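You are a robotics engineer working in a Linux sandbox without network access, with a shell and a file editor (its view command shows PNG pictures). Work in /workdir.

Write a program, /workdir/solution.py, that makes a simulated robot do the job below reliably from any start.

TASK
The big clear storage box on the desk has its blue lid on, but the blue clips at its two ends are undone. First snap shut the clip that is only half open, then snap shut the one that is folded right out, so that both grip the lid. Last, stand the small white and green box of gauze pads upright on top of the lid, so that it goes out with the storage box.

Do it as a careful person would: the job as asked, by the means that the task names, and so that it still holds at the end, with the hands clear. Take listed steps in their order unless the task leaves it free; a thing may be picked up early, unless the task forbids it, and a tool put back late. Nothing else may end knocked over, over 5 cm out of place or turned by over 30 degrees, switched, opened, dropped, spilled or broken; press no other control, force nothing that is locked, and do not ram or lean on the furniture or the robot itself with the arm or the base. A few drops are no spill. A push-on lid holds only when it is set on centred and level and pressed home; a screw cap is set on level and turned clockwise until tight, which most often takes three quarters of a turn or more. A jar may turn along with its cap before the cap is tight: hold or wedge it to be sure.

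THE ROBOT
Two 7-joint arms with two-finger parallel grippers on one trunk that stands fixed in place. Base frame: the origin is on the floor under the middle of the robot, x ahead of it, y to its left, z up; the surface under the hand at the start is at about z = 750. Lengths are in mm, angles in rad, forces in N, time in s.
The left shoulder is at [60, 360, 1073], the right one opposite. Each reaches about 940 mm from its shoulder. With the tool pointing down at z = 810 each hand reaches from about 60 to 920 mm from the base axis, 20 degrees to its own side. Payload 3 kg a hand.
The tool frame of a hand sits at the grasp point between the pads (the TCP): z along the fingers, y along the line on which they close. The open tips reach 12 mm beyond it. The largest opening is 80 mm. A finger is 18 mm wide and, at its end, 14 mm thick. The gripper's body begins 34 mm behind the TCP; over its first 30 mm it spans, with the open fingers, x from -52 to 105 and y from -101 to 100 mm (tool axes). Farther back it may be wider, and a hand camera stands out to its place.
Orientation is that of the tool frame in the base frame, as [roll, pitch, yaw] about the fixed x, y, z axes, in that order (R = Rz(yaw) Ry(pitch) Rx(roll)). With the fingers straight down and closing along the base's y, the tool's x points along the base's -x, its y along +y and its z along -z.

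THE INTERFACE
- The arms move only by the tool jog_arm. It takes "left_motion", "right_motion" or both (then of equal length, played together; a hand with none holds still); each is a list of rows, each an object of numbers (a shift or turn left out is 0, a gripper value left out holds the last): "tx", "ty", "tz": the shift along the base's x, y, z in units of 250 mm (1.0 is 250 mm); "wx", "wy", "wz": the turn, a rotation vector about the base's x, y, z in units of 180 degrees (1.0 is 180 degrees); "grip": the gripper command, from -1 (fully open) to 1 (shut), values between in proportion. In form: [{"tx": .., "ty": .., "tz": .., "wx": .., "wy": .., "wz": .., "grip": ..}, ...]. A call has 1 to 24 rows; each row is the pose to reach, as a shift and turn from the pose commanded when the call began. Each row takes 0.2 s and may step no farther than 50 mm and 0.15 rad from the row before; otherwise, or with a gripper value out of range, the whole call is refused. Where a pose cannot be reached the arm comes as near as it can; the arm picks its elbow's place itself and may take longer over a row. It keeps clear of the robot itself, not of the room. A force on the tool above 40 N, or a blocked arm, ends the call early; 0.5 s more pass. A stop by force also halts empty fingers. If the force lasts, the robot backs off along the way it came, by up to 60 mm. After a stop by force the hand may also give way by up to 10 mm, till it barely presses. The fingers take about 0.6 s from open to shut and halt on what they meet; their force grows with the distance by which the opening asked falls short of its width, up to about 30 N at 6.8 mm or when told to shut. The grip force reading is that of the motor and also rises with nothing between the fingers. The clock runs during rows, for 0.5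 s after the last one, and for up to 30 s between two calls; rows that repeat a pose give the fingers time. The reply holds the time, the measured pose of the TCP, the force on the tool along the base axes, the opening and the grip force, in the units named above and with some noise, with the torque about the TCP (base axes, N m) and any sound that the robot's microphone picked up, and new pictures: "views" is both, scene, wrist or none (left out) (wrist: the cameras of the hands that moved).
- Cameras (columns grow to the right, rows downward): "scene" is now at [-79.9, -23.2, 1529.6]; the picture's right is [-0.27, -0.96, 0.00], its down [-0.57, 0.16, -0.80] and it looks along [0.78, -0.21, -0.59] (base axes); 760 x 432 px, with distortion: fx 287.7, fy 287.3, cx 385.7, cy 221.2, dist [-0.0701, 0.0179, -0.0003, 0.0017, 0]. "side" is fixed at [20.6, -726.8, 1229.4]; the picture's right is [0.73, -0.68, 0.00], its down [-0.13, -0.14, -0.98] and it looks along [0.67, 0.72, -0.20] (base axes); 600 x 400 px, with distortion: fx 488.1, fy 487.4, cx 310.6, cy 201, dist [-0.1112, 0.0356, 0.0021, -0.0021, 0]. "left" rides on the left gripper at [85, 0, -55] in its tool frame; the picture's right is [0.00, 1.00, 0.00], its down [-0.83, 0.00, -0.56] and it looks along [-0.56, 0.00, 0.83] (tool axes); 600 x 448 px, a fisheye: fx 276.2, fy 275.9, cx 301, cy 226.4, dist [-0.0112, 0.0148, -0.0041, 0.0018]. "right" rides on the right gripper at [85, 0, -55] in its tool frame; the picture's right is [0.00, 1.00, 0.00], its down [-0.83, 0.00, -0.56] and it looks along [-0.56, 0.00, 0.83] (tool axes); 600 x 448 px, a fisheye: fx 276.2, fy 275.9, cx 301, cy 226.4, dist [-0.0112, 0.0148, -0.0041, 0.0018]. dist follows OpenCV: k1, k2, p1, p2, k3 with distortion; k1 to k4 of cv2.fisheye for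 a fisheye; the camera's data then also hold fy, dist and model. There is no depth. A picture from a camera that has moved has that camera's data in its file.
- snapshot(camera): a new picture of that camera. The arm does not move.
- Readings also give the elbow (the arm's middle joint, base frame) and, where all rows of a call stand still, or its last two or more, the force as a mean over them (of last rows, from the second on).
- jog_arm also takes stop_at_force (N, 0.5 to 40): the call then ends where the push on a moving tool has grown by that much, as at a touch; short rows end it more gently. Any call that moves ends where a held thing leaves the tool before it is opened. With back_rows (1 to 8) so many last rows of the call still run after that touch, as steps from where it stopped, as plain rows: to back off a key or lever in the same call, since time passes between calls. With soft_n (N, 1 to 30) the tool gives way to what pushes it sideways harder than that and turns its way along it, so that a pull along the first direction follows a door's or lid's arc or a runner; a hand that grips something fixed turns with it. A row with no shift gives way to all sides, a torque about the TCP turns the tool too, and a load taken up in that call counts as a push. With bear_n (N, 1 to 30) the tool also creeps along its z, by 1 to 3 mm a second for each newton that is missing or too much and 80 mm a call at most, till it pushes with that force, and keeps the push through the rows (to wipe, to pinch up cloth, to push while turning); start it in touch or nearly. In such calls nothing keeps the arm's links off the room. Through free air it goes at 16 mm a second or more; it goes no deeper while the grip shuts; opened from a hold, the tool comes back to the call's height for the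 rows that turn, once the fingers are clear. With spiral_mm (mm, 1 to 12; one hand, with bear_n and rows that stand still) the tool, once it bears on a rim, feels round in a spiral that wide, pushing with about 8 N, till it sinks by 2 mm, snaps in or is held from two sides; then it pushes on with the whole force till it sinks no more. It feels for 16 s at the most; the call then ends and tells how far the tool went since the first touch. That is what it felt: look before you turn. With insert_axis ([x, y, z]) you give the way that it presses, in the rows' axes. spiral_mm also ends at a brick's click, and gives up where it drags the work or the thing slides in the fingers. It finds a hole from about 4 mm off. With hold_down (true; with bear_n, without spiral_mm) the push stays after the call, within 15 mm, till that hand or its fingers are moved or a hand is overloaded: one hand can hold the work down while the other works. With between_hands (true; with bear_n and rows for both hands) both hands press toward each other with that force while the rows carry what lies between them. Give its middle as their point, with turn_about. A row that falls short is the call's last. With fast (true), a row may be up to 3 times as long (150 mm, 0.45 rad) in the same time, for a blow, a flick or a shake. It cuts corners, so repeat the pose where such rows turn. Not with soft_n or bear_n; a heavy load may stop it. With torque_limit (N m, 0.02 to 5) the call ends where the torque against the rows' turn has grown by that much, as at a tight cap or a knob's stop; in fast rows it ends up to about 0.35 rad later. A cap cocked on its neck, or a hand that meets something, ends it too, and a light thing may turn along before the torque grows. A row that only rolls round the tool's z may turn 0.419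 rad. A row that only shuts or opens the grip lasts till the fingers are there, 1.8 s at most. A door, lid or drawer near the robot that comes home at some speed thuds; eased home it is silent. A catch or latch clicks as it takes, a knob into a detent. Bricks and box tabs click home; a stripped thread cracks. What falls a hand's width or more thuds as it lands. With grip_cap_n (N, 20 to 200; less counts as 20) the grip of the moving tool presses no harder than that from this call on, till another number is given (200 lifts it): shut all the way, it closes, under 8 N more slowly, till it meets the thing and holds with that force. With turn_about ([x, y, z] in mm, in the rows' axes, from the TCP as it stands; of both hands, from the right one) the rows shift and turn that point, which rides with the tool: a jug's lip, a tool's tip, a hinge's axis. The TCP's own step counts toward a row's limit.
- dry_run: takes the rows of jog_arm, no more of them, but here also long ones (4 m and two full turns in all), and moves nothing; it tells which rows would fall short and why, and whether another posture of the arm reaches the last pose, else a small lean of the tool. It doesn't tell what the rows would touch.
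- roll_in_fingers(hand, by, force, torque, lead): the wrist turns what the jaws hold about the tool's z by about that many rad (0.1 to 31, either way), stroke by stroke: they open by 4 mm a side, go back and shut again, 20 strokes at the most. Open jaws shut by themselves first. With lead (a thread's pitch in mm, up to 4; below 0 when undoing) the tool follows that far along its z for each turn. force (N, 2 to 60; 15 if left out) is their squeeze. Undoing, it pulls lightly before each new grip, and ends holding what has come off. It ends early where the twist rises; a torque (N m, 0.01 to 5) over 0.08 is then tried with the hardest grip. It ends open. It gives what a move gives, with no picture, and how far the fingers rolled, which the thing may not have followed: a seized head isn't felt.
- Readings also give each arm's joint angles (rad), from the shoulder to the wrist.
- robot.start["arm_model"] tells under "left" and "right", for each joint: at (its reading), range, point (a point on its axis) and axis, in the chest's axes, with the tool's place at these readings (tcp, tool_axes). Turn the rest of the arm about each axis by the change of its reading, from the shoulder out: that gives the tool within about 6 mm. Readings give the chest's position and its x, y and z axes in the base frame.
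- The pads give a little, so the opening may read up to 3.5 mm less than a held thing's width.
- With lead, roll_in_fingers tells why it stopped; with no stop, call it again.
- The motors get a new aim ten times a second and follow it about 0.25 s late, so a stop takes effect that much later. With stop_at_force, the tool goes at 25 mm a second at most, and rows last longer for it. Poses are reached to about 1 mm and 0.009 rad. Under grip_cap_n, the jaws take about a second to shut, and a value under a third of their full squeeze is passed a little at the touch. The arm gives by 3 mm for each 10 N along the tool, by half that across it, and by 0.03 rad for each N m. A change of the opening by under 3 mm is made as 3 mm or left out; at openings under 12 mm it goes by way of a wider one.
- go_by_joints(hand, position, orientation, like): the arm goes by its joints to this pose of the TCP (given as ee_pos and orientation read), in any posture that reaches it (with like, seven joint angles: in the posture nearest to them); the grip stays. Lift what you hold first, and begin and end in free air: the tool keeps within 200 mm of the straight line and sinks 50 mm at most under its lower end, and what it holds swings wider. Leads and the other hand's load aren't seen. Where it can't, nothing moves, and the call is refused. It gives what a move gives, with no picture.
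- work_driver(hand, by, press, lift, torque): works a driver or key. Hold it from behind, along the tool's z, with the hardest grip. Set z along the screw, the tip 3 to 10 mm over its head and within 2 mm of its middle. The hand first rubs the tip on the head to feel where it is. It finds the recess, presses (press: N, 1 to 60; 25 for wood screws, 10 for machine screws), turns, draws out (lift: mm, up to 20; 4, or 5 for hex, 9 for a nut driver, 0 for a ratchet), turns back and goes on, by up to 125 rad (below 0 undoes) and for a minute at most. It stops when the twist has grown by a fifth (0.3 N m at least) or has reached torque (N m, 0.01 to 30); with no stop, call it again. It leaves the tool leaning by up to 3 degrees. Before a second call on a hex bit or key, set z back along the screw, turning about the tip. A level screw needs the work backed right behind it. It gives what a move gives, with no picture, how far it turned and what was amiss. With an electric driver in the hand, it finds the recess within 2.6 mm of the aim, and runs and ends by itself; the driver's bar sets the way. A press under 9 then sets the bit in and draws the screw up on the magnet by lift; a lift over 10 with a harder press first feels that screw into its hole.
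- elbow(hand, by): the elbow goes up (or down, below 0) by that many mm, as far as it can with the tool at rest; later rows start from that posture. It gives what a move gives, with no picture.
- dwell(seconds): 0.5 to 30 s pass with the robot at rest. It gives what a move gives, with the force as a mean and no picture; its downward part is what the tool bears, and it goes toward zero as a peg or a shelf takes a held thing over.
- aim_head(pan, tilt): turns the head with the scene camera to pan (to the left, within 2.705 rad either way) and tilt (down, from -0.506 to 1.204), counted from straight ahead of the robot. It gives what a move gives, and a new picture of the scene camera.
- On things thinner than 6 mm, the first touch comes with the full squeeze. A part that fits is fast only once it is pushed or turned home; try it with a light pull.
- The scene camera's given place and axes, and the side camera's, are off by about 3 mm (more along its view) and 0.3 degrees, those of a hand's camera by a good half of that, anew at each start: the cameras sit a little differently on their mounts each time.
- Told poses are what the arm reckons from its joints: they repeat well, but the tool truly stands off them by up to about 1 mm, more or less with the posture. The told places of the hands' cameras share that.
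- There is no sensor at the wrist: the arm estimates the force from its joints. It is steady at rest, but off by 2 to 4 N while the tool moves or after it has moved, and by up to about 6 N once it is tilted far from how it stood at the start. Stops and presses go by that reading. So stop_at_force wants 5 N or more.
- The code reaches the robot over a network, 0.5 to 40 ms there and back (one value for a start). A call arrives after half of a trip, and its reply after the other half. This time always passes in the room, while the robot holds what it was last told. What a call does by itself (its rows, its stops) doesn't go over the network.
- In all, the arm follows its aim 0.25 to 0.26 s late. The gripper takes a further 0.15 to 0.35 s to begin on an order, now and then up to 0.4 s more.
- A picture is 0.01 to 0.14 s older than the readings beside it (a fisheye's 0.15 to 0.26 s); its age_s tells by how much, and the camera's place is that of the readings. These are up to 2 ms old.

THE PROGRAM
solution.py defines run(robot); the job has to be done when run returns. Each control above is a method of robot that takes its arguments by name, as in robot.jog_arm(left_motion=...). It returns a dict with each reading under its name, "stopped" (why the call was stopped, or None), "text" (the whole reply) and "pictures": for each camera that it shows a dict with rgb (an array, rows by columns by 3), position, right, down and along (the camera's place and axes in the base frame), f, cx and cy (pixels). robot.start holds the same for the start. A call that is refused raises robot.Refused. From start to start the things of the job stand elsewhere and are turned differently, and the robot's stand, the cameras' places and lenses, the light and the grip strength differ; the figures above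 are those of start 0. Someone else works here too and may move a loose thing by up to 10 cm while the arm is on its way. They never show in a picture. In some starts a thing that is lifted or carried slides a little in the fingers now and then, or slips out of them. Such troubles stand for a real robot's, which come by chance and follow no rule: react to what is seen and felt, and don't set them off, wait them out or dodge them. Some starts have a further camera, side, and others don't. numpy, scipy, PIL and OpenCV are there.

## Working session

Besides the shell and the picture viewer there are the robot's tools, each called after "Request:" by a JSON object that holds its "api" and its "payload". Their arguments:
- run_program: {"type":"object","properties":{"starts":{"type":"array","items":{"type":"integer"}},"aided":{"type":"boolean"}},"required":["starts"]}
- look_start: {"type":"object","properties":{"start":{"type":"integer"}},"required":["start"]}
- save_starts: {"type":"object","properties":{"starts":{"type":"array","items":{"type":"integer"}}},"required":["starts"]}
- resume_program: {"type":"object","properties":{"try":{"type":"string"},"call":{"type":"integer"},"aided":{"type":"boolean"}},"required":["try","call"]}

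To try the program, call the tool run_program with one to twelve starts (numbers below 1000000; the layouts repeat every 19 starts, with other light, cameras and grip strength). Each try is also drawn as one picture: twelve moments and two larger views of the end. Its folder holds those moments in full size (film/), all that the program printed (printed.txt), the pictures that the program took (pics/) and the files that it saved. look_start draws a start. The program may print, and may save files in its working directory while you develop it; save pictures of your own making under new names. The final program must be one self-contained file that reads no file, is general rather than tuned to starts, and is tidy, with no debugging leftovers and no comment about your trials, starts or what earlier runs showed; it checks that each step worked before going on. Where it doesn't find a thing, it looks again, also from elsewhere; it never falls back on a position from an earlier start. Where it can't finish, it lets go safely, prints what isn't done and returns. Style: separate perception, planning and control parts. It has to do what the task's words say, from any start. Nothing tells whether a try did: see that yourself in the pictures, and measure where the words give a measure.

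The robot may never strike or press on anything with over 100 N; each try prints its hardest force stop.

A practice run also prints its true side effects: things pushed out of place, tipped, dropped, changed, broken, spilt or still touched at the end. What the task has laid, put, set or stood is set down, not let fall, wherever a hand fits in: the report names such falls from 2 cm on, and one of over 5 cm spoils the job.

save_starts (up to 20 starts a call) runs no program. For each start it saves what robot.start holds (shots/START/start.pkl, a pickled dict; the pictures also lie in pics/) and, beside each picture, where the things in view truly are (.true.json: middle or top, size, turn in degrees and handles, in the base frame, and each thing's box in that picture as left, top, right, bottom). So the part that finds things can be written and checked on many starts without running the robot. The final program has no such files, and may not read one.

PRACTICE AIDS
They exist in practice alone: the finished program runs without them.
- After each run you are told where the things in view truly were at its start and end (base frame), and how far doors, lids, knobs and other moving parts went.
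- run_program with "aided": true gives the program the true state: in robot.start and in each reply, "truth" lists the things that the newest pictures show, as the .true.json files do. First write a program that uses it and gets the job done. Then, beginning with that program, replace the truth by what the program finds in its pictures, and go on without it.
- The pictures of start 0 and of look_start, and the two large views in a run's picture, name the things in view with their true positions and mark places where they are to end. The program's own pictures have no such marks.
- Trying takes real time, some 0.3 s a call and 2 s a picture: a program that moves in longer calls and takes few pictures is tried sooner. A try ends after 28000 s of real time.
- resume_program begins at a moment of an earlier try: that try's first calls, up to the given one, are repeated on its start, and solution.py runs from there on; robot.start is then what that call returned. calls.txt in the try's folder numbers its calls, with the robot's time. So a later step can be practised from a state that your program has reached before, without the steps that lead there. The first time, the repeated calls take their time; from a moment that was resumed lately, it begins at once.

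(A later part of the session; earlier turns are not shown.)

```bash
cd /workdir && ls && wc -l src/* dev/hook.py && cat src/1_head.py src/2_perception.py
```

```text
build.sh
dev
pics
runs
shots
solution.py
src
start0
tools
view
  154 src/1_head.py
  348 src/2_perception.py
  221 src/3_planning.py
  332 src/4_control.py
   68 dev/hook.py
 1123 total
"""Snap shut the two clips of the storage box, then stand the gauze carton on its lid.

Lengths are in mm, angles in rad, forces in N, all in the robot's base frame unless noted.
The file has four parts: the shapes of the things, perception, planning and control.
"""
import itertools
from dataclasses import dataclass, replace
from functools import cached_property

import cv2
import numpy as np
from scipy.spatial.transform import Rotation

# ======================================================================================
# Shapes of the things
# ======================================================================================

UP = np.array([0.0, 0.0, 1.0])
DESK_Z = 750.0

# The lid's frame has x across the lid and y along it, with the clips at +y and -y.
LID_TOP_Z = DESK_Z + 205.0
RIM_TOP_Z = DESK_Z + 182.0
RIM_FOOT_Z = DESK_Z + 163.0
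LID_HALF = np.array([180.0, 283.0])
LID_CORNER_RADIUS = 70.0
LID_QUARTER_OUTLINE = np.array([
    (180.0, 0.0), (180.0, 200.0), (178.3, 218.0), (175.2, 230.0), (169.8, 241.0), (162.6, 250.2),
    (154.7, 258.2), (145.6, 264.7), (136.0, 270.0), (125.4, 273.3), (114.5, 275.7), (90.5, 278.3),
    (66.0, 280.4), (0.0, 282.5)])

# A clip is an L: a plate that rises from the hinge and a flap that comes to lie on the rim.
# Its points are given as (outward, upward) from the hinge when it is shut.
HINGE_REACH = 283.0
HINGE_Z = DESK_Z + 153.0
CLIP_HALF_WIDTH = 59.0
CLIP_PROFILE = np.array([(8.6, -4.0), (8.6, 38.0), (-41.0, 38.0)])
CLIP_FULLY_OPEN = np.radians(80)

# The carton's frame has x along its width, y through its thickness and z toward its top.
CARTON_HALF = np.array([36.0, 13.0, 52.5])
# Its print, as (half width, from z, to z, how green, how dark) on both big faces.
CARTON_PRINT = ((36, 48.0, 53, 1.0, 0.8), (24, 34, 42, 0.0, 0.6), (8, 14, 24, 0.5, 0.35),
                (13, -11, 4, 0.5, 0.35), (36, -34, -30, 0.7, 0.4), (36, -53, -34, 0.4, 0.15))

# The hand in its tool frame.
FINGER_TIP = 12.0
FINGER_THICKNESS = 14.0
PALM = 34.0
HAND_CAMERA = np.array([85.0, 0.0, -55.0])
FULL_OPENING = 80.0


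def turn_x(angle):
    return Rotation.from_rotvec([angle, 0.0, 0.0]).as_matrix()


def turn_y(angle):
    return Rotation.from_rotvec([0.0, angle, 0.0]).as_matrix()


def turn_z(angle):
    """Rotation about the vertical; an array of angles gives a stack of matrices."""
    return Rotation.from_rotvec(np.asarray(angle, float)[..., None] * UP).as_matrix()


def wrapped(angle, period=2 * np.pi):
    return (angle + period / 2) % period - period / 2


def unit(vectors):
    return vectors / np.maximum(np.linalg.norm(vectors, axis=-1, keepdims=True), 1e-9)


def lattice(*axes):
    """All combinations of the values given for each axis, one per row."""
    return np.stack(np.meshgrid(*axes, indexing="ij"), -1).reshape(-1, len(axes))


@dataclass(frozen=True)
class Lid:
    """Where the storage box stands. An end is +1 or -1, along the lid's y."""
    x: float
    y: float
    yaw: float

    @property
    def centre(self):
        return np.array([self.x, self.y, 0.0])

    def to_base(self, points):
        return np.asarray(points, float) @ turn_z(self.yaw).T + self.centre

    def from_base(self, points):
        return (np.asarray(points, float) - self.centre) @ turn_z(self.yaw)

    def outward(self, end):
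        return end * turn_z(self.yaw)[:, 1]

    def clip_point(self, end, angle, outward, upward, across=0.0):
        """Where a point of a clip is while the clip stands open by that angle."""
        reach = HINGE_REACH + outward * np.cos(angle) + upward * np.sin(angle)
        z = HINGE_Z - outward * np.sin(angle) + upward * np.cos(angle)
        return self.to_base(np.stack(np.broadcast_arrays(across, end * reach, z), -1))

    def gap_to(self, points):
        """Distance from the points to the storage box with its clips shut; below 0 inside."""
        local = self.from_base(points)

        def beside(half, radius):
            over = np.abs(local[..., :2]) - half + radius
            return np.linalg.norm(np.maximum(over, 0), axis=-1) + np.minimum(over.max(-1), 0) - radius

        clips = np.array([CLIP_HALF_WIDTH + 3, HINGE_REACH + 10])
        side = np.minimum(beside(LID_HALF, LID_CORNER_RADIUS), beside(clips, 0.0))
        above = local[..., 2] - LID_TOP_Z
        return np.hypot(np.maximum(side, 0), np.maximum(above, 0)) + np.minimum(np.maximum(side, above), 0)


# The faces that the carton can rest on, each with the carton's axes at no yaw.
RESTS = {"foot": np.eye(3), "face": turn_x(np.pi / 2), "side": turn_y(np.pi / 2), "head": turn_x(np.pi)}


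@dataclass(frozen=True)
class Carton:
    """How the carton of gauze pads rests, on the desk or the lid at the height of support."""
    x: float
    y: float
    yaw: float
    rest: str
    support: float

    @property
    def axes(self):
        return turn_z(self.yaw) @ RESTS[self.rest]

    @property
    def half(self):
        """Half its size along the level axes of its yaw and along the vertical."""
        return np.abs(RESTS[self.rest]) @ CARTON_HALF

    @property
    def centre(self):
        return np.array([self.x, self.y, self.support + self.half[2]])

    @property
    def corners(self):
        return self.centre + (lattice([-1, 1], [-1, 1], [-1, 1]) * CARTON_HALF) @ self.axes.T

    @property
    def stands_on_lid(self):
        return self.rest == "foot" and self.support == LID_TOP_Z


# ======================================================================================
# Perception
# ======================================================================================

class View:
    """One picture with its lens model and the colour measures taken from it."""

    def __init__(self, picture):
        self.rgb = np.asarray(picture["rgb"], np.float32)
        self.position = np.asarray(picture["position"], float)
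        self.axes = Rotation.from_matrix([picture["right"], picture["down"], picture["along"]]).as_matrix()
        self.focal = np.array([picture["f"], picture.get("fy", picture["f"])], float)
        self.middle = np.array([picture["cx"], picture["cy"]], float)
        self.dist = np.asarray(picture.get("dist", np.zeros(5)), float)
        self.on_hand = picture.get("model") == "fisheye"

    def project(self, points):
        """The pixels of the points, and whether each is in the picture and not behind the hand."""
        x, y, z = np.moveaxis(((points - self.position) @ self.axes.T).astype(np.float32), -1, 0)
        k = self.dist.astype(np.float32)
        if self.on_hand:
            radius = np.maximum(np.hypot(x, y), 1e-6)
            angle = np.arctan2(radius, z)
            square = angle * angle
            scale = angle * (1 + square * (k[0] + square * (k[1] + square * (k[2] + square * k[3])))) / radius
            u, v = x * scale, y * scale
            behind_hand = (y > 0.55 * z) | ((y > 0.22 * z) & (np.abs(x) < z))
            seen = (angle < 1.03) & ~behind_hand
        else:
            ahead = np.maximum(z, 1.0)
            x, y = np.clip(x / ahead, -3, 3), np.clip(y / ahead, -3, 3)
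            square = x * x + y * y
            scale = 1 + square * (k[0] + square * (k[1] + square * k[4]))
            u = x * scale + 2 * k[2] * x * y + k[3] * (square + 2 * x * x)
            v = y * scale + k[2] * (square + 2 * y * y) + 2 * k[3] * x * y
            seen = (z > 1.0) & (square < 4.0)
        pixels = (np.stack([u, v], -1) * self.focal + self.middle).astype(np.float32)
        last = np.array(self.rgb.shape[1::-1]) - 2
        return pixels, seen & np.all((pixels >= 1) & (pixels <= last), axis=-1)

    def sample(self, measure, points):
        """A measure's values where the points appear, and which of the points are seen."""
        pixels, seen = self.project(points)
        flat = pixels.reshape(-1, 2)
        rows = np.pad(flat, ((0, -len(flat) % 1024), (0, 0))).reshape(-1, 1024, 2)
        values = cv2.remap(measure, rows, None, cv2.INTER_LINEAR).reshape(-1, *measure.shape[2:])
        return values[:len(flat)].reshape(seen.shape + measure.shape[2:]), seen

    def pixel_size(self, points):
        return np.linalg.norm(points - self.position, axis=-1) / self.focal[0]

    @cached_property
    def logs(self):
        return np.log(cv2.GaussianBlur(self.rgb, (0, 0), 0.6) + 12.0)

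    @cached_property
    def coolness(self):
        """Well over 0 on the lid, near 0 on white and grey, well below 0 on wood."""
        return self.logs[..., 2] - self.logs[..., 0]

    @cached_property
    def blueness(self):
        """1 on the lid's blue and 0 elsewhere."""
        greenish = self.logs[..., 1] - self.logs[..., 0]
        return np.clip((np.minimum(self.coolness, 2 * greenish) - 0.2) / 0.2, 0, 1)

    @cached_property
    def blue_excess(self):
        """Blue minus red: being linear, it changes fastest right on a blurred edge."""
        return self.rgb[..., 2] - self.rgb[..., 0]

    @cached_property
    def tint(self):
        """Low on the carton; high on the wood, the lid and whatever is dark."""
        light = cv2.GaussianBlur(self.rgb.max(axis=-1), (0, 0), 1.3)
        return np.abs(self.coolness) + np.clip((70 - light) / 80, 0, 1)

    @cached_property
    def ink(self):
        """How green and how dark each pixel is."""
        red, green, blue = np.moveaxis(np.log(cv2.GaussianBlur(self.rgb, (0, 0), 1.3) + 12.0), -1, 0)
        return np.dstack([np.minimum(green - red, green - blue + 0.05), -0.5 * green])


def level_grid(low, high, step, z):
    """A map's points at one height; the rows run along x and the columns along y."""
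    xs, ys = np.arange(low[0], high[0], step), np.arange(low[1], high[1], step)
    return lattice(xs, ys, [z]).reshape(len(xs), len(ys), 3)


# ---------------------------------------------------------------------------- the lid

def lid_outline(spacing=6.0):
    """Points all round the lid's rim, with their outward normals, in the lid's frame."""
    quarter = LID_QUARTER_OUTLINE
    half = np.vstack([quarter, quarter[-2:0:-1] * [-1, 1]])
    loop = np.vstack([half, -half, half[:1]])
    run = np.concatenate([[0], np.cumsum(np.linalg.norm(np.diff(loop, axis=0), axis=1))])
    at = np.arange(0, run[-1], spacing)
    points = np.stack([np.interp(at, run, loop[:, 0]), np.interp(at, run, loop[:, 1]), 0 * at], -1)
    return points, np.cross(unit(np.roll(points, -1, 0) - np.roll(points, 1, 0)), UP)


def search_lid(views):
    """The place and turn at which the lid's shape best covers the blue in the views."""
    step = 6.0
    grid = level_grid((100, -1100), (1300, 1100), step, RIM_TOP_Z)
    votes = np.zeros(grid.shape[:2], np.float32)
    for view in views:
        blue, seen = view.sample(view.blueness, grid)
        votes += np.where(seen, blue - 0.4, 0)
    outline = lid_outline()[0]
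    size = int(np.linalg.norm(LID_HALF) / step)
    best, lid = -np.inf, None
    for yaw in np.radians(np.arange(-90, 90, 2.0)):
        shape = np.zeros((2 * size + 1, 2 * size + 1), np.float32)
        cv2.fillPoly(shape, [np.int32(((outline @ turn_z(yaw).T)[:, 1::-1] / step + size) * 16)], 1.0, shift=4)
        _, score, _, (column, row) = cv2.minMaxLoc(cv2.filter2D(votes, -1, shape, borderType=cv2.BORDER_CONSTANT))
        if score > best:
            best, lid = score, Lid(*grid[row, column, :2], yaw)
    return lid


def rim_offsets(view, lid, reach):
    """How far outside the model's rim the blue ends, at the rim points that the view shows.

    Gives the points and normals in the base frame, the offsets, and which showed an edge.
    """
    points, normals = lid_outline()
    beside_clip = (np.abs(points[:, 0]) > CLIP_HALF_WIDTH + 16)
    points, normals = lid.to_base(points[beside_clip]), normals[beside_clip] @ turn_z(lid.yaw).T
    faces_camera = np.sum((view.position - points) * normals, axis=1) > 0
    points[:, 2] = np.where(faces_camera, RIM_FOOT_Z, RIM_TOP_Z)
    steps = np.linspace(-1, 1, 41) * (reach + 3 * view.pixel_size(points))[:, None]
    across = points[:, None] + steps[..., None] * normals[:, None]
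    excess, seen = view.sample(view.blue_excess, across)
    blue, _ = view.sample(view.blueness, across)
    fall = -np.gradient(cv2.GaussianBlur(excess, (7, 1), 0), axis=1)
    fall = np.maximum(fall - 0.6 * fall.max(axis=1, keepdims=True), 0) + 1e-9
    offsets = np.sum(fall * steps, axis=1) / fall.sum(axis=1)
    edge = (blue[:, :4].mean(axis=1) > 0.5) & (blue[:, -4:].mean(axis=1) < 0.5)
    seen = seen.all(axis=1)
    return points[seen], normals[seen], offsets[seen], edge[seen]


def fit_lid(views, lid):
    """Lays the rim onto the edges of the blue. Gives None if too little of it agrees."""
    for reach in (20, 12, 7, 4, 4):
        slopes, offsets, weights, shown = [], [], [], 0
        for view in views:
            points, normals, offset, edge = rim_offsets(view, lid, reach)
            shown += len(edge)
            points, normals = points[edge], normals[edge]
            slopes.append(np.column_stack([normals[:, :2], np.cross(points - lid.centre, normals)[:, 2] / 250]))
            offsets.append(offset[edge])
            weights.append(1 / (0.8 + view.pixel_size(points)))
        slopes, offsets, weights = np.vstack(slopes), np.concatenate(offsets), np.concatenate(weights)
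        shift = np.zeros(3)
        for _ in range(6):
            misses = (offsets - slopes @ shift) * weights
            trust = weights ** 2 / (1 + (4 * misses / reach) ** 2)
            shift = np.linalg.solve((slopes.T * trust) @ slopes + 0.05 * np.eye(3), (slopes.T * trust) @ offsets)
        lid = Lid(lid.x + shift[0], lid.y + shift[1], lid.yaw + shift[2] / 250)
    agreeing = slopes[np.abs(misses) < 2.0]
    pinned = np.linalg.eigvalsh(agreeing.T @ agreeing)[0] > 0.8
    return lid if pinned and len(agreeing) > 0.45 * shown else None


def find_lid(views, expected=None):
    """The lid near where it is expected or, failing that, anywhere. None if it is not seen."""
    lid = fit_lid(views, expected) if expected else None
    if lid is None:
        found = search_lid(views)
        if expected:
            found = replace(found, yaw=expected.yaw + wrapped(found.yaw - expected.yaw, np.pi))
        lid = fit_lid(views, found)
    return lid


def clip_angle(view, lid, end):
    """How far a clip stands open, from the blue that juts out beyond the rim."""
    step = 0.5
    grid = level_grid((-110, HINGE_REACH - 20), (110, HINGE_REACH + 110), step, RIM_TOP_Z)
    blue, seen = view.sample(view.blueness, lid.to_base(grid * [1, end, 1]))
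    camera = lid.from_base(view.position) * [1, end, 1]

    def covered(*polygons):
        mask = np.zeros(blue.shape, np.uint8)
        for polygon in polygons:
            rays = lid.from_base(polygon) * [1, end, 1] - camera
            cast = camera + rays * (RIM_TOP_Z - camera[2]) / rays[:, 2:]
            cv2.fillPoly(mask, [np.int32((cast - grid[0, 0])[:, 1::-1] / step * 16)], 1, shift=4)
        return mask > 0

    rim = lid.to_base(lid_outline()[0])
    votes = np.where(seen & ~covered(rim + UP * RIM_TOP_Z, rim + UP * RIM_FOOT_Z), blue - 0.5, 0)
    across = CLIP_HALF_WIDTH * np.array([-1, -1, 1, 1])
    plates = [CLIP_PROFILE[[i, i + 1, i + 1, i]].T for i in (0, 1)]
    angles = np.radians(np.arange(-6.0, 90.0, 1.0))
    scores = [votes[covered(*(lid.clip_point(end, angle, *plate, across) for plate in plates))].sum()
              for angle in angles]
    return angles[np.argmax(scores)]


# ---------------------------------------------------------------------------- the carton

def carton_edges():
    """Points on the carton's edges: place, direction, length stood for, and both faces' normals."""
    visible_half = CARTON_HALF - 0.8
    rows = []
    for along, first, second in ((0, 1, 2), (1, 0, 2), (2, 0, 1)):
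        count = int(CARTON_HALF[along] / 7) + 1
        for sign_1, sign_2, part in lattice([-1, 1], [-1, 1], np.linspace(-0.8, 0.8, count)):
            direction, normal_1, normal_2 = np.eye(3)[along], sign_1 * np.eye(3)[first], sign_2 * np.eye(3)[second]
            place = (part * direction + normal_1 + normal_2) * visible_half
            rows.append((place, direction * CARTON_HALF[along] / count, normal_1, normal_2))
    return [np.array(column) for column in zip(*rows)]


def carton_faces():
    """The printed faces and the plain foot: normal, points, and their green and dark ink."""
    faces = []
    for sign in (-1, 1):
        points = lattice(np.arange(-30, 31, 10.0), [sign * 12.5], np.arange(-48, 51, 4.9))
        ink = np.zeros((len(points), 2))
        for half_width, low, high, green, dark in CARTON_PRINT:
            ink[(np.abs(points[:, 0]) < half_width) & (points[:, 2] > low) & (points[:, 2] < high)] = green, dark
        faces.append((np.array([0.0, sign, 0.0]), points, ink))
        points = lattice([-32.5, -24, -12, 0, 12, 24, 32.5], [-5, -2, 2, 5], [sign * 52.0])
        ink = np.outer((np.abs(points[:, 0]) < 30) & (sign > 0), [0.5, 0.35])
        faces.append((np.array([0.0, 0.0, sign]), points, ink))
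    return faces


CARTON_EDGES = carton_edges()
CARTON_FACES = carton_faces()


def outline_scores(view, centres, axes, spread):
    """For each pose, from 0 to 1: how well the carton's outline parts pale from coloured."""
    places, spans, normals_1, normals_2 = CARTON_EDGES
    rays = np.einsum("nji,nj->ni", axes, view.position - centres)[:, None] - places
    on_outline = np.sum(rays * normals_1, axis=-1) * np.sum(rays * normals_2, axis=-1) < 0
    sideways = np.cross(spans, unit(rays))
    weights = on_outline * np.linalg.norm(sideways, axis=-1)
    sideways = unit(sideways) * np.sign(np.sum(sideways * (normals_1 + normals_2), axis=-1))[..., None]
    sideways *= np.maximum(spread, 1.2 * view.pixel_size(centres))[:, None, None]
    to_base = np.swapaxes(axes, 1, 2)
    inside, seen_inside = view.sample(view.tint, (places - sideways) @ to_base + centres[:, None])
    outside, seen_outside = view.sample(view.tint, (places + sideways) @ to_base + centres[:, None])
    contrast = np.tanh((outside - inside) / 0.15) * np.clip((0.7 - inside) / 0.25, 0, 1) * seen_inside * seen_outside
    return np.sum(weights * contrast, axis=1) / np.maximum(weights.sum(axis=1), 1e-6)


def print_scores(view, centres, axes):
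    """For each pose, from -1 to 1: how well the faces turned to the view show their print."""
    total, shown = np.zeros(len(centres)), np.full(len(centres), 1e-6)
    for normal, points, ink in CARTON_FACES:
        middles = centres + axes @ points.mean(axis=0)
        facing = np.maximum(np.sum(unit(view.position - middles) * (axes @ normal), axis=1) - 0.1, 0)
        if not facing.any():
            continue
        measured, seen = view.sample(view.ink, points @ np.swapaxes(axes, 1, 2) + centres[:, None])
        measured = (measured - measured.mean(axis=1, keepdims=True)).reshape(len(centres), -1)
        unevenness = measured.std(axis=1)
        if ink.any():
            expected = (ink - ink.mean(axis=0)).ravel()
            match = measured @ expected / len(expected) / expected.std() / np.hypot(unevenness, 0.015)
        else:
            match = 0.5 - np.minimum(unevenness / 0.04, 1.0)
        weight = facing * np.sqrt(len(points))
        total += weight * match * seen.all(axis=1)
        shown += weight
    return total / np.maximum(shown, 2.0)


def carton_scores(views, carton, shifts, spread):
    """How well the views show the carton after each shift in x, y and yaw."""
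    centres = carton.centre + shifts * [1, 1, 0]
    axes = turn_z(shifts[:, 2]) @ carton.axes
    return np.mean([outline_scores(view, centres, axes, spread) + print_scores(view, centres, axes)
                    for view in views], axis=0)


def fit_carton(views, carton):
    """Climbs from a rough place to the best one; gives the carton and its score."""
    for step, spread in ((4.0, 5.0), (2.0, 3.0), (1.0, 1.8), (0.5, 1.2)):
        shifts = lattice(*[np.arange(-1, 2)] * 3) * [step, step, step / 45]
        for _ in range(6):
            best = shifts[np.argmax(carton_scores(views, carton, shifts, spread))]
            if not best.any():
                break
            carton = replace(carton, x=carton.x + best[0], y=carton.y + best[1], yaw=carton.yaw + best[2])
    return carton, carton_scores(views, carton, np.zeros((1, 3)), 2.5)[0]


def shows(view, lid, carton):
    """Whether the carton would be in the view, clear of the storage box."""
    sight = np.linspace(carton.centre, view.position, 60)
    return view.project(carton.corners)[1].mean() > 0.7 and lid.gap_to(sight[sight[:, 2] > RIM_FOOT_Z]).min() > 0


def pale_blobs(view, z, low, high, count):
    """Rays from the camera to pale blobs of about the carton's size within a region at height z."""
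    step = 4.0
    grid = level_grid(low - 60, high + 60, step, z)
    tint, seen = view.sample(view.tint, grid)
    pale = np.float32(np.clip(0.55 - tint, 0, 0.45) * seen)

    def blurred(size):
        weight = cv2.GaussianBlur(np.float32(seen), (0, 0), size / step)
        return cv2.GaussianBlur(pale, (0, 0), size / step) / np.maximum(weight, 0.3)

    score = (blurred(14.0) - blurred(45.0)) * seen
    peaks = np.argwhere((score >= cv2.dilate(score, np.ones((9, 9)))) & (score > 0.03))
    return [grid[tuple(peak)] - view.position for peak in sorted(peaks, key=lambda peak: -score[tuple(peak)])[:count]]


def rough_cartons(view, lid, low, high):
    """For each pale blob and way of resting, the place that best fits its outline, the best first."""
    offsets = np.arange(-21, 22, 7.0)
    shifts = lattice(offsets, offsets, np.radians(np.arange(0, 180, 15.0)))
    found = []
    for support in (DESK_Z, LID_TOP_Z):
        for ray, rest in itertools.product(pale_blobs(view, support + 40, low, high, count=40), RESTS):
            carton = Carton(0.0, 0.0, 0.0, rest, support)
            x, y, _ = view.position + ray * (carton.centre[2] - view.position[2]) / ray[2]
            over_lid = lid.gap_to(np.array([x, y, RIM_FOOT_Z])) < -20
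            if over_lid != (support == LID_TOP_Z) or np.any((x, y) < low) or np.any((x, y) > high):
                continue
            carton = replace(carton, x=x, y=y)
            scores = outline_scores(view, carton.centre + shifts * [1, 1, 0], turn_z(shifts[:, 2]) @ carton.axes, 6.0)
            dx, dy, yaw = shifts[np.argmax(scores)]
            found.append((scores.max(), replace(carton, x=x + dx, y=y + dy, yaw=yaw)))
    return [carton for _, carton in sorted(found, key=lambda entry: -entry[0])]


def find_cartons(views, lid, low, high):
    """Ways in which the carton may rest within a region, as (carton, score), the best first."""
    found = []
    for view in views:
        for carton in rough_cartons(view, lid, np.asarray(low, float), np.asarray(high, float))[:12]:
            showing = [other for other in views if other is view or shows(other, lid, carton)]
            for flip in (0.0, np.pi) if carton.rest in ("face", "side") else (0.0,):
                found.append(fit_carton(showing, replace(carton, yaw=carton.yaw + flip)))
    return sorted(found, key=lambda entry: -entry[1])
```

```bash
cd /workdir && cat src/3_planning.py
```

```text
# ======================================================================================
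# Planning
# ======================================================================================
# A hand's pose is (x, y, z, yaw, lean). The fingers always close along a level line: with
# no yaw that line is the base's y, and the lean tips the hand about it, camera side up.

SIDES = {"left": 1, "right": -1}
POINTING_DOWN = np.diag([-1.0, 1.0, -1.0])
TRAVEL_Z = 1150.0
STAND_OFF = 90.0
CARRY_GAP = 30.0
LEAST_GAP = 8.0
AMPLE_GAP = 20.0
WORKSPACE = ((250.0, -950.0), (950.0, 950.0))
# Pairs of places, mirrored for the right hand, from which the hands look over the desk.
SURVEY_PLACES = (((470, 360), (580, 520)), ((400, 220), (640, 260)), ((420, 660), (720, 440)))


def pose_at(point, yaw=0.0, lean=0.0):
    return np.array([*point, yaw, lean], float)


def tool_axes(pose):
    return turn_z(pose[3]) @ turn_y(pose[4]) @ POINTING_DOWN


def shifted(pose, shift):
    return pose_at(pose[:3] + shift, *pose[3:])


def at_height(pose, z):
    return shifted(pose, UP * (z - pose[2]))


def backed_off(pose, distance=STAND_OFF):
    return shifted(pose, -distance * tool_axes(pose)[:, 2])


def looking_at(point, offset, yaw=0.0):
    """The pose that puts the hand's camera at an offset, in the axes of that yaw, from a point."""
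    camera = pose_at(point + turn_z(yaw) @ offset, yaw)
    return shifted(camera, -tool_axes(camera) @ HAND_CAMERA)


def survey_pose(hand, x=520.0, y=480.0):
    return pose_at((x, SIDES[hand] * y, TRAVEL_Z))


# ---------------------------------------------------------------------------- the clips

def hand_for_end(lid, end):
    return "left" if lid.outward(end)[1] > 0 else "right"


def clip_look_pose(lid, end, height, inward):
    """Looks along a clip's hinge from that high above it and that far in over the lid."""
    above = lid.clip_point(end, 0.0, -inward, 0.0)
    return looking_at(above, np.array([-0.4 * height, 0.0, height]), wrapped(lid.yaw, np.pi))


def flap_pose(lid, end, angle, gap=0.0):
    """The shut fingers with their inner edge on a clip's flap, or a gap short of it.

    The edge starts well below the flap's tip, so that it cannot miss, and ends over the tip,
    where a push straight down has the longest lever and does not slide the box away.
    """
    outward = np.interp(np.degrees(angle), [8, 30, 80], [-44.0, -30.0, -25.0])
    edge = lid.clip_point(end, angle, outward, CLIP_PROFILE[-1, 1] + 1.0 + gap)
    return pose_at(edge + FINGER_THICKNESS * lid.outward(end) + FINGER_TIP * UP, wrapped(lid.yaw, np.pi))


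def flap_sweep(lid, end):
    """The arc that takes a clip from any angle to where its catch begins to resist."""
    return [flap_pose(lid, end, angle) for angle in np.linspace(CLIP_FULLY_OPEN, np.radians(7), 13)]


# ---------------------------------------------------------------------------- the carton

def carton_look_poses(carton, lid):
    """Two looks at the carton from unlike sides, so that glare spares one, neither across the lid."""
    away = 1.0 if carton.y > lid.y else -1.0
    foot = np.array([carton.x, carton.y, carton.support])
    return [looking_at(foot, np.array(offset)) for offset in ((-50.0, 120 * away, 340.0), (-130.0, 0.0, 340.0))]


def block(low, high, step=14.0):
    return lattice(*(np.linspace(a, b, int(np.ceil((b - a) / step)) + 1) for a, b in zip(low, high)))


HAND_BODY = np.vstack([block((-44, -102, -105), (36, 102, -PALM), 18.0),
                       block((36, -25, -105), (100, 25, -PALM - 4), 18.0),
                       block((-50, -50, -170), (50, 50, -105), 25.0),
                       block((-85, -85, -280), (85, 85, -170), 40.0)])


def finger_points(opening):
    finger = block((-9, opening / 2, -PALM), (9, opening / 2 + FINGER_THICKNESS, FINGER_TIP))
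    return np.vstack([finger, finger * [1, -1, 1]])


def placed(points, pose):
    return points @ tool_axes(pose).T + pose[:3]


def hand_gap(lid, poses, opening):
    """The hand's least distance from desk and storage box. The fingers are let nearer."""
    def gap(points):
        return min(lid.gap_to(points).min(), points[:, 2].min() - DESK_Z)

    return min(min(gap(placed(HAND_BODY, pose)), gap(placed(finger_points(opening), pose)) + AMPLE_GAP - 4)
               for pose in poses)


def cluttered_share(views, pose):
    """How much of the hand would be down among things, not seen to be over bare wood."""
    points = placed(HAND_BODY, pose)
    doubtful = points[:, 2] < DESK_Z + 150
    for view in views:
        coolness, seen = view.sample(view.coolness, points)
        doubtful &= ~(seen & (coolness < -0.25))
    return doubtful.mean()


@dataclass(frozen=True)
class Transfer:
    """One way to take the carton and set it on the lid."""
    carton: Carton
    grasp: np.ndarray
    width: float
    final_lean: float
    final_yaw: float

    @property
    def opening(self):
        return min(self.width + 34.0, FULL_OPENING)

    @property
    def corners_in_hand(self):
        return (self.carton.corners - self.grasp[:3]) @ tool_axes(self.grasp)

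    def release(self, lid):
        """The pose at which the carton rests on the middle of the lid."""
        pose = pose_at(np.zeros(3), self.final_yaw, self.final_lean)
        corners = placed(self.corners_in_hand, pose)
        middle = corners.mean(axis=0) * [1, 1, 0]
        return shifted(pose, lid.centre - middle + UP * (LID_TOP_Z - corners[:, 2].min()))

    def approach(self):
        """Over the carton, then the stand-off from which the fingers go straight in."""
        near = backed_off(self.grasp)
        return [at_height(near, max(near[2], self.carton.support + 300)), near]

    def carry(self, lid):
        """Up from the grasp, turning the carton upright, and across to just over the lid."""
        release = self.release(lid)
        load = np.vstack([HAND_BODY, self.corners_in_hand])
        sag = max(-placed(load, pose_at(np.zeros(3), 0.0, lean))[:, 2].min()
                  for lean in np.linspace(self.grasp[4], self.final_lean, 7))
        z = LID_TOP_Z + CARRY_GAP + sag
        return [at_height(self.grasp, z), at_height(release, z)]

    def follow(self, carton):
        """The same transfer for a carton that was seen a little elsewhere."""
        turn = wrapped(carton.yaw - self.carton.yaw, np.pi)
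        point = carton.centre + turn_z(turn) @ (self.grasp[:3] - self.carton.centre)
        return replace(self, carton=carton, grasp=pose_at(point, self.grasp[3] + turn, self.grasp[4]))


def grasps_on(carton):
    """Each deep grasp on the carton, with the width held and how far off its middle it is."""
    for quarter, lean in itertools.product(range(4), np.radians(np.arange(-60, 61, 7.5))):
        yaw = wrapped(carton.yaw + quarter * np.pi / 2)
        length, width, height = np.abs(turn_z(quarter * np.pi / 2)) @ carton.half
        if 2 * width > FULL_OPENING - 6:
            continue
        sine, cosine = np.sin(lean), np.cos(lean)
        for along in np.arange(-30, 31, 10.0):
            clear_of_palm = height + (length * abs(sine) - along * sine - (PALM - 10)) / cosine
            clear_of_support = -height + FINGER_TIP * cosine + 9 * abs(sine) + 4
            above = max(clear_of_palm, clear_of_support)
            if abs(along) <= length - 9 and above <= height - 6:
                yield pose_at(carton.centre + turn_z(yaw) @ [along, 0, above], yaw, lean), 2 * width, abs(along)


def righting_turns(carton, yaw):
    """The changes of lean that stand the carton up; on its head it is laid down first."""
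    ahead, _, upward = turn_z(-yaw) @ carton.axes[:, 2]
    return (-np.pi / 2, np.pi / 2) if upward < -0.5 else (-np.arctan2(ahead, upward),)


def plan_transfers(carton, lid, views, hand):
    """The ways to take the carton that keep the hand clear of things, the best first."""
    side = SIDES[hand]
    ranked = []
    for grasp, width, off_middle in grasps_on(carton):
        for turn in righting_turns(carton, grasp[3]):
            transfer = Transfer(carton, grasp, width, grasp[4] + turn, grasp[3])
            way_in = [grasp, backed_off(grasp, STAND_OFF / 2), backed_off(grasp)]
            way_up = [shifted(grasp, UP * rise) for rise in (50, 100, 150)]
            gap = hand_gap(lid, way_in + way_up + [transfer.release(lid)], transfer.opening)
            if gap < LEAST_GAP:
                continue
            cost = (25 * abs(grasp[4]) + 20 * abs(transfer.final_lean) + 0.5 * off_middle + 0.7 * width
                    + 2 * max(AMPLE_GAP - gap, 0) + 150 * cluttered_share(views, grasp))
            for yaw in grasp[3] + 2 * np.pi * np.array([-1, 0, 1]):
                if abs(yaw + 0.55 * side) < 3.2:
                    ranked.extend((cost + 4 * abs(yaw + 0.55 * side) + extra, option)
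                                  for extra, option in final_yaws(replace(transfer, grasp=pose_at(grasp[:3], yaw, grasp[4])), side))
    return [transfer for _, transfer in sorted(ranked, key=lambda entry: entry[0])]


def final_yaws(transfer, side):
    """The transfer with yaws for its set-down, and their costs: the fingers point away from the shoulder."""
    yaw, lean = transfer.grasp[3], transfer.final_lean
    if abs(lean) < 0.3:
        return [(0.0, replace(transfer, final_yaw=np.clip(yaw, -1.2, 1.2)))]
    away = -0.9 * side + (np.pi * side if lean > 0 else 0.0)
    return [(3 * abs(change) + abs(away + change - yaw), replace(transfer, final_yaw=away + change))
            for change in (0.0, -0.6, 0.6)]
```

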